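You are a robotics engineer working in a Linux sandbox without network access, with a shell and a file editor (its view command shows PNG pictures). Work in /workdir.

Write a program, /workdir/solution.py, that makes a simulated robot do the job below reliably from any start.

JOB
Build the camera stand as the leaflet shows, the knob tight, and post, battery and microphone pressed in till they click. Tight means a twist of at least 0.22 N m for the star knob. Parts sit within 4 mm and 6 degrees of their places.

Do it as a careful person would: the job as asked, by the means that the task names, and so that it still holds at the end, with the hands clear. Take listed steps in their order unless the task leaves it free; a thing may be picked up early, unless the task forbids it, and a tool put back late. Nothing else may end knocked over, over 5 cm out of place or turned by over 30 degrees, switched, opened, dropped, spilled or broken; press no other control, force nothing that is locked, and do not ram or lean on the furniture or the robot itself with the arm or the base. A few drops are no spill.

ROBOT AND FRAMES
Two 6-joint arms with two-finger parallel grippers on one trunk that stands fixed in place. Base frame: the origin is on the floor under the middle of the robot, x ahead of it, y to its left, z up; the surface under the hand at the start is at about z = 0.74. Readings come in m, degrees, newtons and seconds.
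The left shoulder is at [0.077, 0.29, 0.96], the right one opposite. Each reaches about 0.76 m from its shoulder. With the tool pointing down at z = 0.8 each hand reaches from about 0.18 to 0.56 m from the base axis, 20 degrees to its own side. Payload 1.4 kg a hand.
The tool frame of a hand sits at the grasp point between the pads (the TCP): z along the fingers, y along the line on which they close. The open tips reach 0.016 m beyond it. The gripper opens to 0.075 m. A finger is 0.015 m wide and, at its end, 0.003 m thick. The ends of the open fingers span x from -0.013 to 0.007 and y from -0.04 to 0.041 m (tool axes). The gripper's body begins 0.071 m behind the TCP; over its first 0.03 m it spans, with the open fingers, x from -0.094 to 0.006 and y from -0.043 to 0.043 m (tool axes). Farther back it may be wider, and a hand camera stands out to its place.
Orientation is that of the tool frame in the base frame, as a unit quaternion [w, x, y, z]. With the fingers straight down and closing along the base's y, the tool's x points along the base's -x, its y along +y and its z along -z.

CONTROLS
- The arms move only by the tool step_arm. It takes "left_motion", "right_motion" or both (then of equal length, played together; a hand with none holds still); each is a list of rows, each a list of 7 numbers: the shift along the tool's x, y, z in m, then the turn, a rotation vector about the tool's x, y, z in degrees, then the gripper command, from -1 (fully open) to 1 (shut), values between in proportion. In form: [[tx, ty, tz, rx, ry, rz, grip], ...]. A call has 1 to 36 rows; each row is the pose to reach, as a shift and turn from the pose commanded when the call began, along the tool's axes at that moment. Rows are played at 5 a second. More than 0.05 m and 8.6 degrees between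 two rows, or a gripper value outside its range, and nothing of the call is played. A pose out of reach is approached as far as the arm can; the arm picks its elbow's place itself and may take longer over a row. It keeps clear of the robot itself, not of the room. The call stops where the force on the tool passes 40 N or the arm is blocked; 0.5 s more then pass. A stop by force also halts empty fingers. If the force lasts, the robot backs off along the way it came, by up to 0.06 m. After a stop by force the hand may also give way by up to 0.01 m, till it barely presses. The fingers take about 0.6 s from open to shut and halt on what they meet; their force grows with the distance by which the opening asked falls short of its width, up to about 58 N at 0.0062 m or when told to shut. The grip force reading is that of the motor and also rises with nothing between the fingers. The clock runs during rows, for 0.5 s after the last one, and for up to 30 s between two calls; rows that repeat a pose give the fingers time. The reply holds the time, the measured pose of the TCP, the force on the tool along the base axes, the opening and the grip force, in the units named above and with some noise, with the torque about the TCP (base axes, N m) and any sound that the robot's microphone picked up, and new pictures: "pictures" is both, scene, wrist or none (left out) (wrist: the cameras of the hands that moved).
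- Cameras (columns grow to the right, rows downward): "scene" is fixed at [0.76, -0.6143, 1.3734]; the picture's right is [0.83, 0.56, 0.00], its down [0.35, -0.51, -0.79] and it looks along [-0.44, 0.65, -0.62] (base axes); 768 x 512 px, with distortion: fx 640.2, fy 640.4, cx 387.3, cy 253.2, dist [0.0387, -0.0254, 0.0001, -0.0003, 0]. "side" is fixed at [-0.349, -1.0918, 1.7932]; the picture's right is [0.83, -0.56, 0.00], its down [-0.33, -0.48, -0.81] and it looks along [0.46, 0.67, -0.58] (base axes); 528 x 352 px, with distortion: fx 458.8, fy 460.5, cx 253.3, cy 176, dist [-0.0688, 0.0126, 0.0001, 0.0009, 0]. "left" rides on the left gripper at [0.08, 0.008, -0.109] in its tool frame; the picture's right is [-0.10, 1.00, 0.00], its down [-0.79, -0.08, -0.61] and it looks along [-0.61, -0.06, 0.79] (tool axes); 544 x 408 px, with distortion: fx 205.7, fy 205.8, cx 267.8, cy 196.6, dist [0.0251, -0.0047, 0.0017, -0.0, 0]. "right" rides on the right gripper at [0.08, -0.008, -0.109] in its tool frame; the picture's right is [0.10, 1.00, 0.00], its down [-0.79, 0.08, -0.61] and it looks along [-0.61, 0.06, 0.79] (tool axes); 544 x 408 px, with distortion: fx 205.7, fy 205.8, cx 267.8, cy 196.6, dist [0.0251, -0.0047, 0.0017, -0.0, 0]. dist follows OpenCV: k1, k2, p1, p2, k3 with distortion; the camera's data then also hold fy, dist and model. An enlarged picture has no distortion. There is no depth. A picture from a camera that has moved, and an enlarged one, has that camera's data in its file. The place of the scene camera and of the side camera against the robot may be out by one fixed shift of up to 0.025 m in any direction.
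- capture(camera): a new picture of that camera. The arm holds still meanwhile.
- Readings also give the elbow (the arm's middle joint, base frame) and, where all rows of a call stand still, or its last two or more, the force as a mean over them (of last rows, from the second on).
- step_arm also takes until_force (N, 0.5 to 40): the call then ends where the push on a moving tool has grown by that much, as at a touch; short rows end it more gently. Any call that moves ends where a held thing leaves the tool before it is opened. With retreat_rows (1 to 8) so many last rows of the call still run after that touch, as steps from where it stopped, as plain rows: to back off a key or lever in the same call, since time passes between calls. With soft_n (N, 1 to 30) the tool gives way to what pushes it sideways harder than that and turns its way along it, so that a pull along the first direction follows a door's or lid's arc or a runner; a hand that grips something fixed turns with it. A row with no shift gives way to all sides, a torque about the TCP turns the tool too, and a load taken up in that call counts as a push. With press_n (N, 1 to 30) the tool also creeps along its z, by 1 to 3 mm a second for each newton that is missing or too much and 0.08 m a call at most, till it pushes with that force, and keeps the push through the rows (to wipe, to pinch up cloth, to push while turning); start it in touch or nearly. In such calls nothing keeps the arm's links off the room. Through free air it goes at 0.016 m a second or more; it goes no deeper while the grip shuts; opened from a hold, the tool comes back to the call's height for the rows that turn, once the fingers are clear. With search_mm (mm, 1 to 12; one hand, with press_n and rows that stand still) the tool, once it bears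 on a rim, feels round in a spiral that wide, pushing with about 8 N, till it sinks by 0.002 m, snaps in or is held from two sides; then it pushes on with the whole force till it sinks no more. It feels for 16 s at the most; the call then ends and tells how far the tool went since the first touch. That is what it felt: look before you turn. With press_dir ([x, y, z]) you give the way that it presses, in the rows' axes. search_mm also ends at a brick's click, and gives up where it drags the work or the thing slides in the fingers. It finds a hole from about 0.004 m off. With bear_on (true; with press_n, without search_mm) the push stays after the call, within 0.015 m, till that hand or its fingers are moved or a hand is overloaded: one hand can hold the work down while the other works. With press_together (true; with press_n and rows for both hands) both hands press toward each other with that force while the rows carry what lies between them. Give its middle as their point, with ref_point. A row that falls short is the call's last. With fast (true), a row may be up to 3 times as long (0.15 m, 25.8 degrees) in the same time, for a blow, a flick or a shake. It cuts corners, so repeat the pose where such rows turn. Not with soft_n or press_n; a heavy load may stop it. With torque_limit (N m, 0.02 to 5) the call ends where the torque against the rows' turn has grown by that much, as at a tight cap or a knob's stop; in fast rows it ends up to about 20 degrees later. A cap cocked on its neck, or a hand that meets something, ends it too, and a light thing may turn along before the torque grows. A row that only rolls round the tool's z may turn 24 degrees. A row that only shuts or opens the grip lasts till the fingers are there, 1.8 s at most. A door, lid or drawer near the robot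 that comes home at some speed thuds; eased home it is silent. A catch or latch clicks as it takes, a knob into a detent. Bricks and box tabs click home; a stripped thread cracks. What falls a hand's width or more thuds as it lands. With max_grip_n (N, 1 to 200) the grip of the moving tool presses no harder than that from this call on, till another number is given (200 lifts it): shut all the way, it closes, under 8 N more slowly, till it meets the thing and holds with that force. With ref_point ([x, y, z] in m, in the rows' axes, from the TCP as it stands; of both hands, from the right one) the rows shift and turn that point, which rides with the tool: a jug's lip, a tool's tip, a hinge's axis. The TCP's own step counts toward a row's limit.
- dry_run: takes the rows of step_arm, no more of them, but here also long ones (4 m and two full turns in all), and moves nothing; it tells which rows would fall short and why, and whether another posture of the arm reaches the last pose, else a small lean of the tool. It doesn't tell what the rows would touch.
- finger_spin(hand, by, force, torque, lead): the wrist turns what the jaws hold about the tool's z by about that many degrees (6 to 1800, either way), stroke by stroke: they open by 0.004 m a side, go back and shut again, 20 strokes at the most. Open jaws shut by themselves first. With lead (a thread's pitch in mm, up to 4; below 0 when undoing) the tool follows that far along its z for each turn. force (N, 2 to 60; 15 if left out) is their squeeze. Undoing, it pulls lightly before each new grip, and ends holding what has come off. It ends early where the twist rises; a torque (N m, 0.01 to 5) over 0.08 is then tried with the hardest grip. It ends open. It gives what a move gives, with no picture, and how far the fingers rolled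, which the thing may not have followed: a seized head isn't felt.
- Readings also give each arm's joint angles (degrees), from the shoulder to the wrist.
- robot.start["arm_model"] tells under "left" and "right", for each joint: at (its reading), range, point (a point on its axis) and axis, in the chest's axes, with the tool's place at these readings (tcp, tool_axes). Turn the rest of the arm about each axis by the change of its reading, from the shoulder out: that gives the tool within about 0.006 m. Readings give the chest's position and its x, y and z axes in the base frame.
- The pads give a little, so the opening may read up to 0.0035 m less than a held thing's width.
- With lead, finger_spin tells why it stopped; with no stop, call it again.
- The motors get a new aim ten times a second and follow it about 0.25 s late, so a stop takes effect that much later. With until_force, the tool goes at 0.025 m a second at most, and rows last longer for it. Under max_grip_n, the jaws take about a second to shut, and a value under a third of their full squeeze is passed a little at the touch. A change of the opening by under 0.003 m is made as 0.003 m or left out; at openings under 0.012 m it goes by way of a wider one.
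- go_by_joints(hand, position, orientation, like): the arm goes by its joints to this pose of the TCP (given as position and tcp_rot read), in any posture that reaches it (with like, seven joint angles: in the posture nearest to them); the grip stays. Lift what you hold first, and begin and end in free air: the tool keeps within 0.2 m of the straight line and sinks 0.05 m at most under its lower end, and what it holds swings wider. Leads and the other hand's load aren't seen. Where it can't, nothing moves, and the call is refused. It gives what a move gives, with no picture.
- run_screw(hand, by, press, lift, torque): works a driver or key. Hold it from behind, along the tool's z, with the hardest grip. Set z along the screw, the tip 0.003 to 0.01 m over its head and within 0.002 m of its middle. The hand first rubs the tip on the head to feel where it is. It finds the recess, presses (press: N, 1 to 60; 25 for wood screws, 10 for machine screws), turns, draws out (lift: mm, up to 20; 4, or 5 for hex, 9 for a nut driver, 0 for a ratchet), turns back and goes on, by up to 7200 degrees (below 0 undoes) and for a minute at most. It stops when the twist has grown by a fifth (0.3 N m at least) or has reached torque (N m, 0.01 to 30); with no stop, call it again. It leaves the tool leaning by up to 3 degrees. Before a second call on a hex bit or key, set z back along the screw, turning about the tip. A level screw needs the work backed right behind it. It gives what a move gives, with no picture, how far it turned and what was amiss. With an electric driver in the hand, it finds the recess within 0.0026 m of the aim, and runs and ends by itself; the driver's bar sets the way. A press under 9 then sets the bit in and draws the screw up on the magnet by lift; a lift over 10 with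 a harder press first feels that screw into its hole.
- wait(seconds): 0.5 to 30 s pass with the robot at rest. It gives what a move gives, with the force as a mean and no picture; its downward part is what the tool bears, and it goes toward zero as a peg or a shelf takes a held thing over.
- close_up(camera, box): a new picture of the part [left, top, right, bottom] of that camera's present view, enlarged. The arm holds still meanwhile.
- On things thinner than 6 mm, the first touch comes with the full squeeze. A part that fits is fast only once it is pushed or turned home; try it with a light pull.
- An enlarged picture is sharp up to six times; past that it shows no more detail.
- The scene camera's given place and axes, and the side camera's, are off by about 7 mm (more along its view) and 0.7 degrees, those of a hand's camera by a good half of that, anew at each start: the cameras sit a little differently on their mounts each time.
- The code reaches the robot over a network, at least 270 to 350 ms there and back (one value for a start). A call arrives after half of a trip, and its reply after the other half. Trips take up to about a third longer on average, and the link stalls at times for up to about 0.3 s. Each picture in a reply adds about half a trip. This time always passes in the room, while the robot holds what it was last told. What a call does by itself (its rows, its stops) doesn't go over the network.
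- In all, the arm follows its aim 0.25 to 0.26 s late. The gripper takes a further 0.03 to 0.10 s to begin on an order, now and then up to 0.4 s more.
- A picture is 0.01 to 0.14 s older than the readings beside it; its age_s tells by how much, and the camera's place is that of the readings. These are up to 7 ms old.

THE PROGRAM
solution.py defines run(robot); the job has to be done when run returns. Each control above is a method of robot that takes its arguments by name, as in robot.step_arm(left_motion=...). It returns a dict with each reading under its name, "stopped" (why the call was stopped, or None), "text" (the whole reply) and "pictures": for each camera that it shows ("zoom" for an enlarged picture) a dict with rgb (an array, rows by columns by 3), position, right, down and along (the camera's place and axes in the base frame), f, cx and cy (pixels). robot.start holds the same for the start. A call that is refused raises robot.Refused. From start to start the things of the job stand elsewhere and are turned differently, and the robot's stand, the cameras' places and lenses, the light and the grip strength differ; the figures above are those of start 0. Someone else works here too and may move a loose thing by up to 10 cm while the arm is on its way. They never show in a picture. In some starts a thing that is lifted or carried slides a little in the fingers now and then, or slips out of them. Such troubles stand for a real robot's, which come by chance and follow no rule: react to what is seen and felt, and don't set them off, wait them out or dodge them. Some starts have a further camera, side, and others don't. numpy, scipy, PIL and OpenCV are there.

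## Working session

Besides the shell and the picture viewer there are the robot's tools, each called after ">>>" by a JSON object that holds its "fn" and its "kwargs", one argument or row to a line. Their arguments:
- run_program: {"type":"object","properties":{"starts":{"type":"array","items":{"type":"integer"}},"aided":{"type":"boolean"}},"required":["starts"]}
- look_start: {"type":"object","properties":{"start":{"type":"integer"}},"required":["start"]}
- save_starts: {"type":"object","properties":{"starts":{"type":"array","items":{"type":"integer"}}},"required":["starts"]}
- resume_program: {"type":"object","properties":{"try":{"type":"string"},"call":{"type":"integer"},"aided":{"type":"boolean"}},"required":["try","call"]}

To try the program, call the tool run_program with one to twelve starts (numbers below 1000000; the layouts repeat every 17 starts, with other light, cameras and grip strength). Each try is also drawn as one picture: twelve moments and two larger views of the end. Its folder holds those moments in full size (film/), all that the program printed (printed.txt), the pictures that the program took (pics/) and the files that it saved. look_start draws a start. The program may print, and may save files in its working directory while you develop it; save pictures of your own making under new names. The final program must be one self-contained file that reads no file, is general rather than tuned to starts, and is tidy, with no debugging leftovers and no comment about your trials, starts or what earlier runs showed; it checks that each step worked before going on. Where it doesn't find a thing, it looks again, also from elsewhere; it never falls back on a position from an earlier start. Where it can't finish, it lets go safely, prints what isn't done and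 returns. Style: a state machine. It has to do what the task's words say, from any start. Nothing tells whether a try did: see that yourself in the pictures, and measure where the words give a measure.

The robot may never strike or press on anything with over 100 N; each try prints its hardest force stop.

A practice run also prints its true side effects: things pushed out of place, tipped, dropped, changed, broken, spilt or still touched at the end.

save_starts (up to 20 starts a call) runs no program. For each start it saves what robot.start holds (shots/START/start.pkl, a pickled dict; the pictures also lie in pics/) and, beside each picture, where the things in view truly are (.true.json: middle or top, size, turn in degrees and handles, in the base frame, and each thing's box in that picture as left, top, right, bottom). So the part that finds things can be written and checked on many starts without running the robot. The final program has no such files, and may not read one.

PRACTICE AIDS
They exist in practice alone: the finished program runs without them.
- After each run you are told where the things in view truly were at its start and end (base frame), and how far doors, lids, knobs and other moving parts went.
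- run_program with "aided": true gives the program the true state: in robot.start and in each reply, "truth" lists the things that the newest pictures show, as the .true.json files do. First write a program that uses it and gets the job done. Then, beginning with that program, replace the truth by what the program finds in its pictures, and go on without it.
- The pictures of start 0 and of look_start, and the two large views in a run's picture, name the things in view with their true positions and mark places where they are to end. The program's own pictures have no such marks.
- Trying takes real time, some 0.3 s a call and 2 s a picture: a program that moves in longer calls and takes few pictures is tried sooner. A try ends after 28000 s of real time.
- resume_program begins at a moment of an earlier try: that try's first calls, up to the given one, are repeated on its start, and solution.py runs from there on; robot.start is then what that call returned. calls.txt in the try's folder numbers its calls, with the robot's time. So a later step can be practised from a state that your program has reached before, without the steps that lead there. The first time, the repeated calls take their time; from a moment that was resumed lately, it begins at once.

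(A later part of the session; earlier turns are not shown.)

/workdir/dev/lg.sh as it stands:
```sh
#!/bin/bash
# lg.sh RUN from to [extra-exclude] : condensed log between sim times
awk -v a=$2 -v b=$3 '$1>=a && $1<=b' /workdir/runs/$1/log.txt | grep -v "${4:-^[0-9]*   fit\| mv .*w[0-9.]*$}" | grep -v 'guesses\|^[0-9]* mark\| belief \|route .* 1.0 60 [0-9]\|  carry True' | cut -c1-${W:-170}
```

View /workdir/view/v.png

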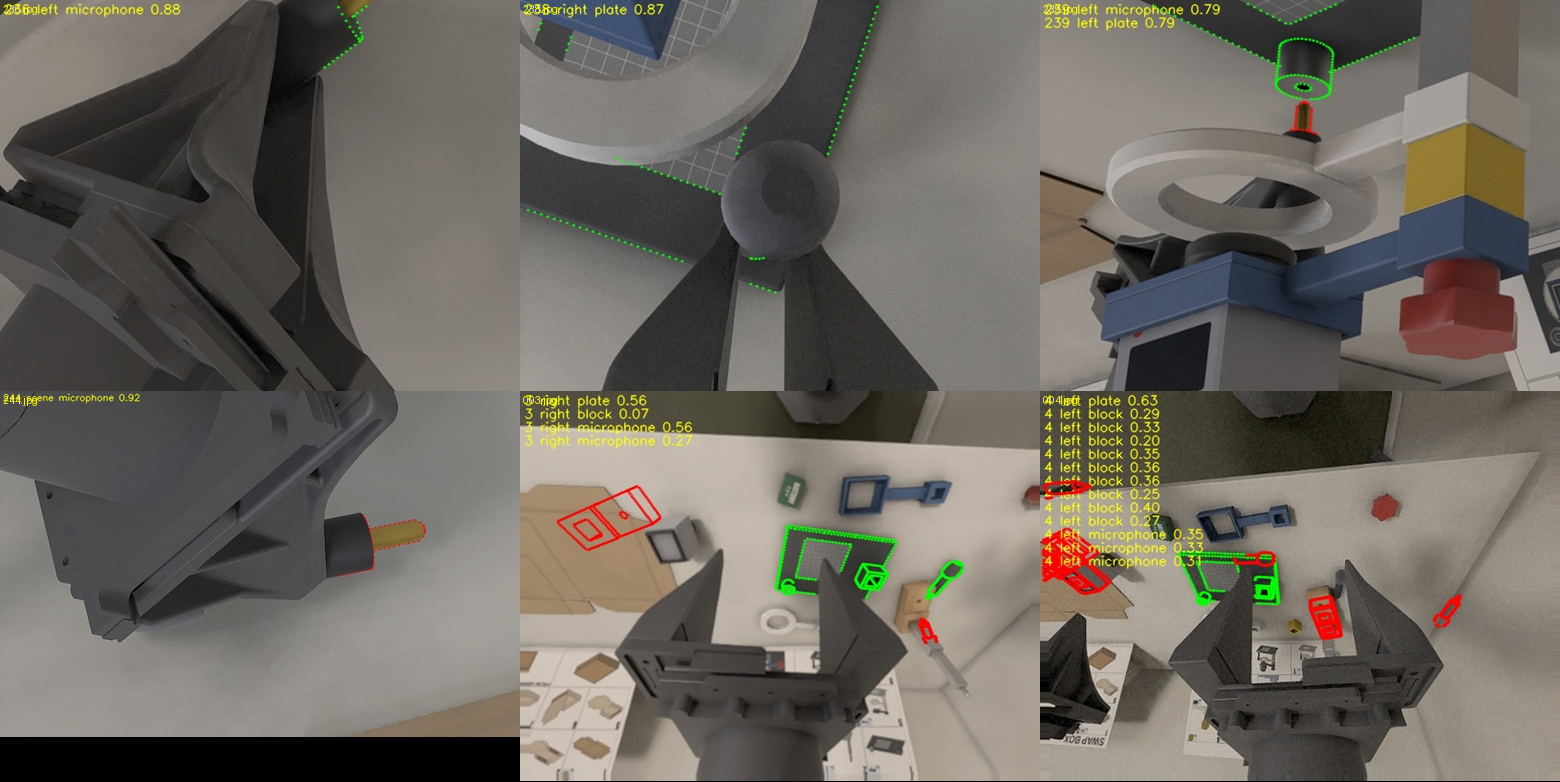

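```bash
cd /workdir/dev; W=150 ./lg.sh 020_start17 835 950 | grep -v shifted; W=150 ./lg.sh 020_start30 335 490 | grep -v shifted
```

```text
836 wiggled [-0.6   2.65  5.54] [-1.6  -0.43 -0.14]
843 wiggled [-1.6   4.87  5.9 ] [-0.53 -0.46  0.41]
843 misplaced [-0.28  5.38  5.85] [ 0.89  0.06 -0.17] sigma [0.13 0.16 0.16] [True, True] [True, True]
847 == align battery call 405
847 misplaced [ 0.29  4.51 12.72] [ 0.81 -0.01 -0.19] sigma [0.12 0.14 0.15] [True, True] [True, True]
852 misplaced [1.14 0.41 9.81] [-0.08 -0.16 -0.  ] sigma [0.29 0.18 0.17] [True, True] [True, True]
852 == insert battery call 410
858 sunk [0.81 2.21 5.56] [-2.5  0.3  1. ]
865 wiggled [0.37 3.24 5.76] [0.94 0.53 2.11]
872 wiggled [0.06 4.39 5.6 ] [-1.41 -1.46  0.  ]
872 misplaced [-0.14  4.84  6.17] [ 1.59  0.23 -0.17] sigma [0.11 0.14 0.16] [True, True] [True, True]
876 == align battery call 416
876 misplaced [-0.27  4.02 14.17] [ 1.53  0.28 -0.09] sigma [0.11 0.14 0.14] [True, True] [True, True]
881 misplaced [-1.04  0.1  11.08] [0.13 0.14 0.1 ] sigma [0.1  0.13 0.13] [True, True] [True, True]
881 == insert battery call 421
887 sunk [-0.76  1.64  5.88] [-0.9 -0.2 -0.1]
894 wiggled [-0.98  2.78  5.91] [-0.51 -0.57  0.89]
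902 wiggled [-1.17  5.04  6.01] [-0.7  -0.07  0.22]
902 misplaced [-0.23  5.57  6.02] [ 1.72  0.33 -0.07] sigma [0.1  0.14 0.16] [True, True] [True, True]
905 == align battery call 427
905 misplaced [ 0.1   5.58 13.7 ] [ 1.84  0.33 -0.13] sigma [0.11 0.13 0.14] [True, True] [True, True]
910 misplaced [ 0.04 -0.78 11.69] [-0.03  0.18  0.2 ] sigma [0.1  0.14 0.13] [True, True] [True, True]
910 == insert battery call 432
916 sunk [0.66 0.12 3.74] [-0.5 -0.2  1.1]
916 misplaced [-0.17  0.16  5.1 ] [ 2.93  0.28 -0.18] sigma [0.12 0.14 0.14] [True, True] [True, True]
920 !! MISHAP the battery does not go in
920 == recover battery call 436
923 == carry battery call 438
923 plan battery 0 False ('right', 0.69, 0.042, [-0.0, 3.0, 28.0], 'skew', 0, 'tilt', 27, None)
926 == align battery call 442
926 misplaced [-0.47 -0.53 14.07] [-0.35 -0.25  0.12] sigma [0.12 0.15 0.15] [True, True] [True, True]
932 misplaced [ 1.01  1.14 10.48] [-0.03 -0.27 -0.33] sigma [0.1  0.13 0.13] [True, True] [True, True]
932 == insert battery call 447
938 sunk [1.23 0.71 3.37] [0.6 0.6 0.9]
938 misplaced [-0.16 -0.37  3.49] [-1.15 -0.    0.16] sigma [0.2  0.23 0.31] [True, True] [True, True]
938 == press battery call 450
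943     mv r 18 [ 402.6 -119.1  987.6] lead [ 0.16  0.08  0.45  0.05 -0.03  0.07] F [-3.4 -1.3  0.4] w40.8 heard: snap
943 push 19 [ 0.5  -2.25  1.8 ] [-1.73 -0.21  0.19] heard: snap
943 == release battery call 451
948 == check_seat battery call 456
948 seated battery [ 0.29 -0.83  3.63] [-2.43 -0.76 -0.2 ]
948 == next_step battery call 456
948 == look_ahead microphone call 457
948 == choose microphone call 457
948 plan microphone 0 False ('left', 5.46, 0.016, [8.0, -0.0, 49.0], 'skew', 0, 'tilt', 4, [0.42, 0.14])
336 == carry knob call 180
336 plan knob 0 False ('left', 0.17, 0.0385, [-1.0, 2.0, 26.0], 'skew', 0, 'tilt', 15, None)
342 == align knob call 184
342 misplaced [-1.04  0.82 18.98] [-0.09 -0.09  0.13] sigma [0.1  0.15 0.12] [True, True] [True, True]
348 misplaced [ 1.1  -0.42 15.31] [ 0.04 -0.15 -0.28] sigma [0.1  0.16 0.12] [True, True] [True, True]
348 == insert knob call 189
354 sunk [ 1.23  2.14 11.41] [ 2.4 -1.2  2.6]
361 wiggled [ 1.69  1.86 11.29] [-3.08  1.82 -0.07]
368 wiggled [ 1.    0.15 11.15] [-2.97  1.75 -0.17]
368 misplaced [ 0.52  0.69 11.79] [ 0.76 -0.46 -0.17] sigma [0.09 0.15 0.12] [True, True] [True, True]
372 == align knob call 195
372 misplaced [ 0.53  0.29 18.9 ] [ 0.72 -0.41 -0.11] sigma [0.09 0.14 0.11] [True, True] [True, True]
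377 misplaced [ 0.37  0.47 15.78] [ 0.28 -0.03 -0.24] sigma [0.09 0.15 0.11] [True, True] [True, True]
377 == insert knob call 200
383 sunk [ 0.96  1.81 11.45] [0.4 0.1 2.2]
391 wiggled [ 1.06  1.62 11.37] [ 1.44 -0.72  2.3 ]
398 wiggled [ 1.71  2.6  11.46] [ 2.68 -1.61  3.38]
398 misplaced [ 0.9   3.55 11.82] [ 1.27 -0.6   0.02] sigma [0.09 0.14 0.11] [True, True] [True, True]
401 == align knob call 206
401 misplaced [ 0.29  2.4  19.26] [ 1.05 -0.52  0.11] sigma [0.08 0.13 0.11] [True, True] [True, True]
407 misplaced [ 0.32 -0.1  14.78] [-0.2  -0.09 -0.06] sigma [0.09 0.14 0.11] [True, True] [True, True]
407 == insert knob call 211
413 sunk [ 1.21  1.96 11.54] [0.2 0.6 2.5]
420 wiggled [ 1.88  1.72 11.13] [-2.56  1.78 -0.26]
427 wiggled [ 1.74  1.05 11.25] [-2.52  1.63 -0.07]
427 misplaced [ 1.53  1.45 11.55] [ 0.9  -0.56 -0.08] sigma [0.09 0.14 0.11] [True, True] [True, True]
431 == align knob call 217
431 misplaced [ 1.05  0.36 19.27] [ 0.72 -0.45 -0.03] sigma [0.08 0.12 0.11] [True, True] [True, True]
436 misplaced [ 0.74 -0.2  15.73] [ 0.16 -0.11 -0.08] sigma [0.09 0.13 0.11] [True, True] [True, True]
436 == insert knob call 222
442 sunk [ 0.99  1.67 11.11] [-0.5  0.   1.4]
450 wiggled [ 0.65  1.18 11.04] [-2.81  2.04 -0.42]
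457 wiggled [ 1.53  2.11 11.14] [-1.2   0.81  1.77]
457 misplaced [ 0.44  2.79 11.49] [ 1.01 -0.6  -0.03] sigma [0.09 0.14 0.11] [True, True] [True, True]
460 !! MISHAP the knob does not go in
460 == recover knob call 228
464 == carry knob call 230
464 plan knob 0 False ('left', 0.16, 0.0385, [-1.0, 2.0, 26.0], 'skew', 0, 'tilt', 17, None)
467 == align knob call 234
467 misplaced [-0.91 -0.11 20.2 ] [ 0.02 -0.07 -0.03] sigma [0.08 0.12 0.1 ] [True, True] [True, True]
473 misplaced [-0.26 -0.65 17.12] [-0.21 -0.06 -0.02] sigma [0.09 0.14 0.1 ] [True, True] [True, True]
473 == insert knob call 239
479 sunk [-0.54 -0.33  6.47] [-2.1  1.8 -1.6]
479 == release knob call 240
484 == check_seat knob call 245
484 seated knob [-0.69 -0.18  6.67] [0.05 0.25 0.06]
484 == next_step knob call 245
484 == tighten knob call 245
484 stroke left 17 21.999999999999996
```

```bash
cd /workdir/dev; W=170 ./lg.sh 020_start20 100 170 | grep -v 'shifted'; echo; W=170 ./lg.sh 020_start29 135 200 | grep -v 'shifted'; echo;  W=170 ./lg.sh 020_start28 865 1000 | grep -v 'shifted'; echo;  W=170 ./lg.sh 020_start19 815 905 | grep -v 'shifted'
```

```text
100     mv l 18 [464.1   0.5 878.5] lead [-0.02  0.13 -0.31  0.82 -0.03  0.09] F [-1.4  0.2  0. ] w15.6 heard: snap
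100 push 19 [-0.5   1.21  0.56] [ 0.19 -0.04 -0.05] heard: snap
100 == release post call 56
105 == check_seat post call 61
105 seated post [-0.19  0.09  0.03] [-0.13  0.07 -0.38]
105 == next_step post call 61
105 == look_ahead lamp call 62
105 == choose lamp call 62
105 plan lamp 0 False ('right', 3.33, 0.03, [0.0, -8.0, 29.0], 'skew', 0, 'tilt', 38, None)
111 == approach lamp call 63
126 pick miss [ 1.28 -0.6  -1.54] [-0.59 -0.09 -0.83]
131 pick miss [-0.74 -2.37 -1.36] [ 0.27  0.11 -0.02]
136 pick miss [ 4.72 -3.39 -2.59] [-1.32 -0.11 -1.87]
136 !! MISHAP the hand does not get to the lamp
136 == recover lamp call 78
141 == next_step lamp call 80
141 == look_ahead lamp call 81
141 == choose lamp call 81
141 plan lamp 0 False ('right', 6.21, 0.03, [0.0, -8.0, 29.0], 'skew', 0, 'tilt', 38, None)
141 == approach lamp call 81
155 pick miss [ 1.32 -0.55 -2.22] [-0.52 -0.13 -0.43]
161 pick miss [ 0.79 -1.64  0.64] [ 0.2   0.07 -0.16]
161 == grasp lamp call 93
163 grasped 0.0289 0.03
163 !! MISHAP out of reach
163 == recover lamp call 94
164 == carry lamp call 95
164 plan lamp 0 False ('right', 0.89, 0.03, [0.0, -11.0, 27.0], 'skew', 0, 'tilt', 37, None)

140 == next_step lamp call 74
140 == look_ahead lamp call 75
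140 == choose lamp call 75
140 plan lamp 0 False ('right', 2.62, 0.03, [0.0, -5.0, 28.0], 'skew', 0, 'tilt', 21, None)
140 == approach lamp call 75
158 pick miss [ 3.5   0.16 -3.08] [-0.68 -0.32 -2.26]
163 pick miss [13.27  0.83 -4.54] [-1.76  0.26 -4.45]
169 pick miss [ 9.25  1.07 -3.1 ] [-0.63  0.14 -2.11]
169 !! MISHAP the hand does not get to the lamp
169 == recover lamp call 88
174 == next_step lamp call 90
174 == look_ahead lamp call 91
174 == choose lamp call 91
174 plan lamp 0 False ('right', 2.02, 0.03, [6.0, 0.0, 25.0], 'skew', 0, 'tilt', 30, None)
174 == approach lamp call 91
192 pick miss [-1.1  -0.6   0.91] [ 0.11 -0.18  0.09]
192 == grasp lamp call 100
195 grasped 0.0294 0.03
197 == carry lamp call 102
197 plan lamp 0 False ('right', 1.14, 0.03, [5.0, 0.0, 25.0], 'skew', 0, 'tilt', 31, None)

870 pick miss [0.28 0.18 0.93] [ 0.11 -0.16  0.12]
870 == grasp battery call 415
872 grasped 0.041 0.042
874     mv r 6 [ 321.7 -273.5  785.1] lead [-0.28 -0.19 -0.46  0.41 -0.33 -0.29] F [ 1.  -0.3 -2.4] w0.0 stopped in row 6 (right hand): the held thing left the tool; the 
877 !! MISHAP stopped in row 6 (right hand): the held thing left the tool; the commanded pose is now the measured one
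877 == recover battery call 419
878 == retrieve battery call 420
882 == next_step battery call 424
882 == look_ahead battery call 425
882 == choose battery call 425
882 plan battery 0 False ('right', 1.27, 0.042, [0.0, 3.0, 29.0], 'skew', 0, 'tilt', 14, None)
882 == approach battery call 425
898 pick miss [-0.49 -0.57 -1.13] [-0.02 -0.16  0.27]
898 == grasp battery call 434
901 grasped 0.0408 0.042
903 == carry battery call 436
903 plan battery 0 False ('right', 0.38, 0.042, [-0.0, 3.0, 30.0], 'skew', 0, 'tilt', 16, None)
911 == align battery call 440
911 misplaced [-1.69 -0.16 15.65] [-0.28  0.04 -0.26] sigma [0.14 0.12 0.19] [True, True] [True, True]
917 misplaced [ 0.94 -0.53 12.83] [-0.13  0.05  0.29] sigma [0.11 0.09 0.15] [True, True] [True, True]
917 == insert battery call 445
923 sunk [ 1.   -0.34  3.51] [2.1 1.8 3.9]
923 misplaced [ 0.08 -0.52  1.9 ] [-0.56 -0.04 -0.04] sigma [0.1  0.09 0.15] [True, True] [True, True]
923 == press battery call 448
929     mv r 18 [ 456.1 -114.7  985.6] lead [-0.14  0.35 -0.07  0.57 -0.05 -0.11] F [0.3 0.  1.9] w40.8 heard: snap
929 push 19 [ 0.03 -0.46  0.62] [-0.62 -0.06 -0.04] heard: snap
929 == release battery call 449
934 == check_seat battery call 454
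934 seated battery [-0.   -0.24  0.57] [-0.62  0.   -0.3 ]
934 == next_step battery call 454
934 == look_ahead microphone call 455
934 == choose microphone call 455
934 plan microphone 0 False ('left', 6.99, 0.025, [11.0, 0.0, 75.0], 'skew', 0, 'tilt', 19, [0.34, 0.09])
942 == approach microphone call 456
957 pick miss [ 0.56  2.05 -1.46] [-0.26 -0.25  0.11]
961 pick miss [3.44 2.52 2.8 ] [-0.31  0.41  0.46]
966 pick miss [2.95 2.34 0.35] [0.   0.24 0.23]
966 !! MISHAP the hand does not get to the microphone
966 == recover microphone call 469
970 == next_step microphone call 471
970 == look_ahead microphone call 472
970 == choose microphone call 472
970 plan microphone 0 False ('left', 7.86, 0.025, [11.0, -3.0, 76.0], 'skew', 0, 'tilt', 19, [0.34, 0.09])
970 == approach microphone call 472
988 pick miss [ 0.73  1.52 -0.82] [-0.01 -0.08  0.36]
988 == grasp microphone call 481
990 grasped 0.0245 0.025
992 == carry microphone call 483
992 plan microphone 0 False ('left', 5.85, 0.025, [11.0, -3.0, 74.0], 'skew', 0, 'tilt', 19, [0.34, 0.09])

825 pick miss [-4.36 -0.09 -0.81] [-0.02 -0.24  0.32]
829 pick miss [ 0.19 -1.06  1.42] [-0.11 -0.07 -0.21]
829 == grasp microphone call 381
831 grasped 0.0145 0.016
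833 == carry microphone call 383
833 plan microphone 0 False ('left', 6.4, 0.016, [7.0, -0.0, 31.0], 'skew', 0, 'tilt', 50, [0.33, 0.34])
843 == set_down microphone call 387
854 == next_step microphone call 395
854 == look_ahead microphone call 396
854 == choose microphone call 396
854 plan microphone 0 False ('left', 2.69, 0.016, [8.0, 0.0, 43.0], 'skew', 0, 'tilt', 26, None)
854 == approach microphone call 396
872 pick miss [ 0.02 -2.11 -0.27] [ 0.26 -0.01  0.32]
876 pick miss [ 0.2  -0.91 -0.01] [0.16 0.08 0.3 ]
876 == grasp microphone call 407
878 grasped 0.0207 0.016
880 !! MISHAP the fingers did not close on the microphone as planned
880 == recover microphone call 409
883 == next_step microphone call 411
883 == look_ahead microphone call 412
883 == choose microphone call 412
883 plan microphone 0 False ('left', 3.69, 0.016, [10.0, 3.0, 46.0], 'skew', 0, 'tilt', 29, None)
883 == approach microphone call 412
897 pick miss [ 0.51  0.88 -1.02] [-0.28 -0.04 -0.08]
897 == grasp microphone call 421
899 grasped 0.0147 0.016
901 == carry microphone call 423
901 plan microphone 0 False ('left', 2.24, 0.016, [13.0, 4.0, 44.0], 'skew', 0, 'tilt', 30, None)
```

```bash
cd /workdir; ls; ls dev dev/src; wc -l dev/src/*; cat dev/build.py; free -m
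```

```text
__pycache__
dev
pics
runs
shots
solution.py
start0
tile.py
view
dev:
__pycache__
b1.py
b2.py
base.py
build.py
c1.py
cal.pkl
dims.py
ed.py
f1.py
f2.py
f3.py
f4.py
f5.py
fr.pkl
harness.py
ins.py
k1.py
k2.py
k3.py
k4.py
k5.py
k6.py
kin.py
lg.sh
m1.py
mics.txt
o1.txt
o2.txt
ov
p1.py
p2.py
par.sh
pk.py
probs.pkl
r1.py
r2.py
s1.py
s2.py
s3.py
show.py
src
src_bak1
src_bak2
src_bak3
t1.py
t2.py
t3.py
t4.py
t5.py
t6.py
t7.py
v1.py
x1.py
x2.py
x3.py
x4.py

dev/src:
_dev.py
a_math.py
b_shape.py
c_parts.py
d_view.py
e_belief.py
f_sight.py
g_plan.py
h_hands.py
i_arms.py
j_job.py
    66 dev/src/_dev.py
   177 dev/src/a_math.py
   142 dev/src/b_shape.py
   242 dev/src/c_parts.py
   349 dev/src/d_view.py
   151 dev/src/e_belief.py
   278 dev/src/f_sight.py
   574 dev/src/g_plan.py
   196 dev/src/h_hands.py
   150 dev/src/i_arms.py
   508 dev/src/j_job.py
  2833 total
"""build.py dev [pics moves resume state] [+exp.py] | final : writes /workdir/solution.py"""
import glob,sys,re
extra=[a[1:] for a in sys.argv if a.startswith('+')];sys.argv=[a for a in sys.argv if not a.startswith('+')]
files=sorted(glob.glob('/workdir/dev/src/[a-z]*.py'))+extra;text=''.join(open(f).read() for f in files)
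if sys.argv[1]=='dev':
    args=sys.argv[2:4]
    if len(sys.argv)>4: args+=[repr('/workdir/runs/%s/st/%s.pkl'%tuple(sys.argv[4].split(':')))]+[repr(a) for a in sys.argv[5:]]
    text=open('/workdir/dev/src/_dev.py').read()+text.replace('def run(robot):','def real_run(robot):')+'\ndef run(robot): dev_run(robot,%s)\n'%(','.join(args) or 'True')
    text="import os\nfor k in ('OMP_NUM_THREADS','OPENBLAS_NUM_THREADS'): os.environ[k]='1'\n"+text
else:
    text=''.join(l for l in text.splitlines(True) if not l.rstrip().endswith('#dev'))
compile(text,'solution.py','exec');open('/workdir/solution.py','w').write(text);print(len(text.splitlines()),'lines')
               total        used        free      shared  buff/cache   available
Mem:            3984         326        3687          13         187        3657
Swap:              0           0           0
```

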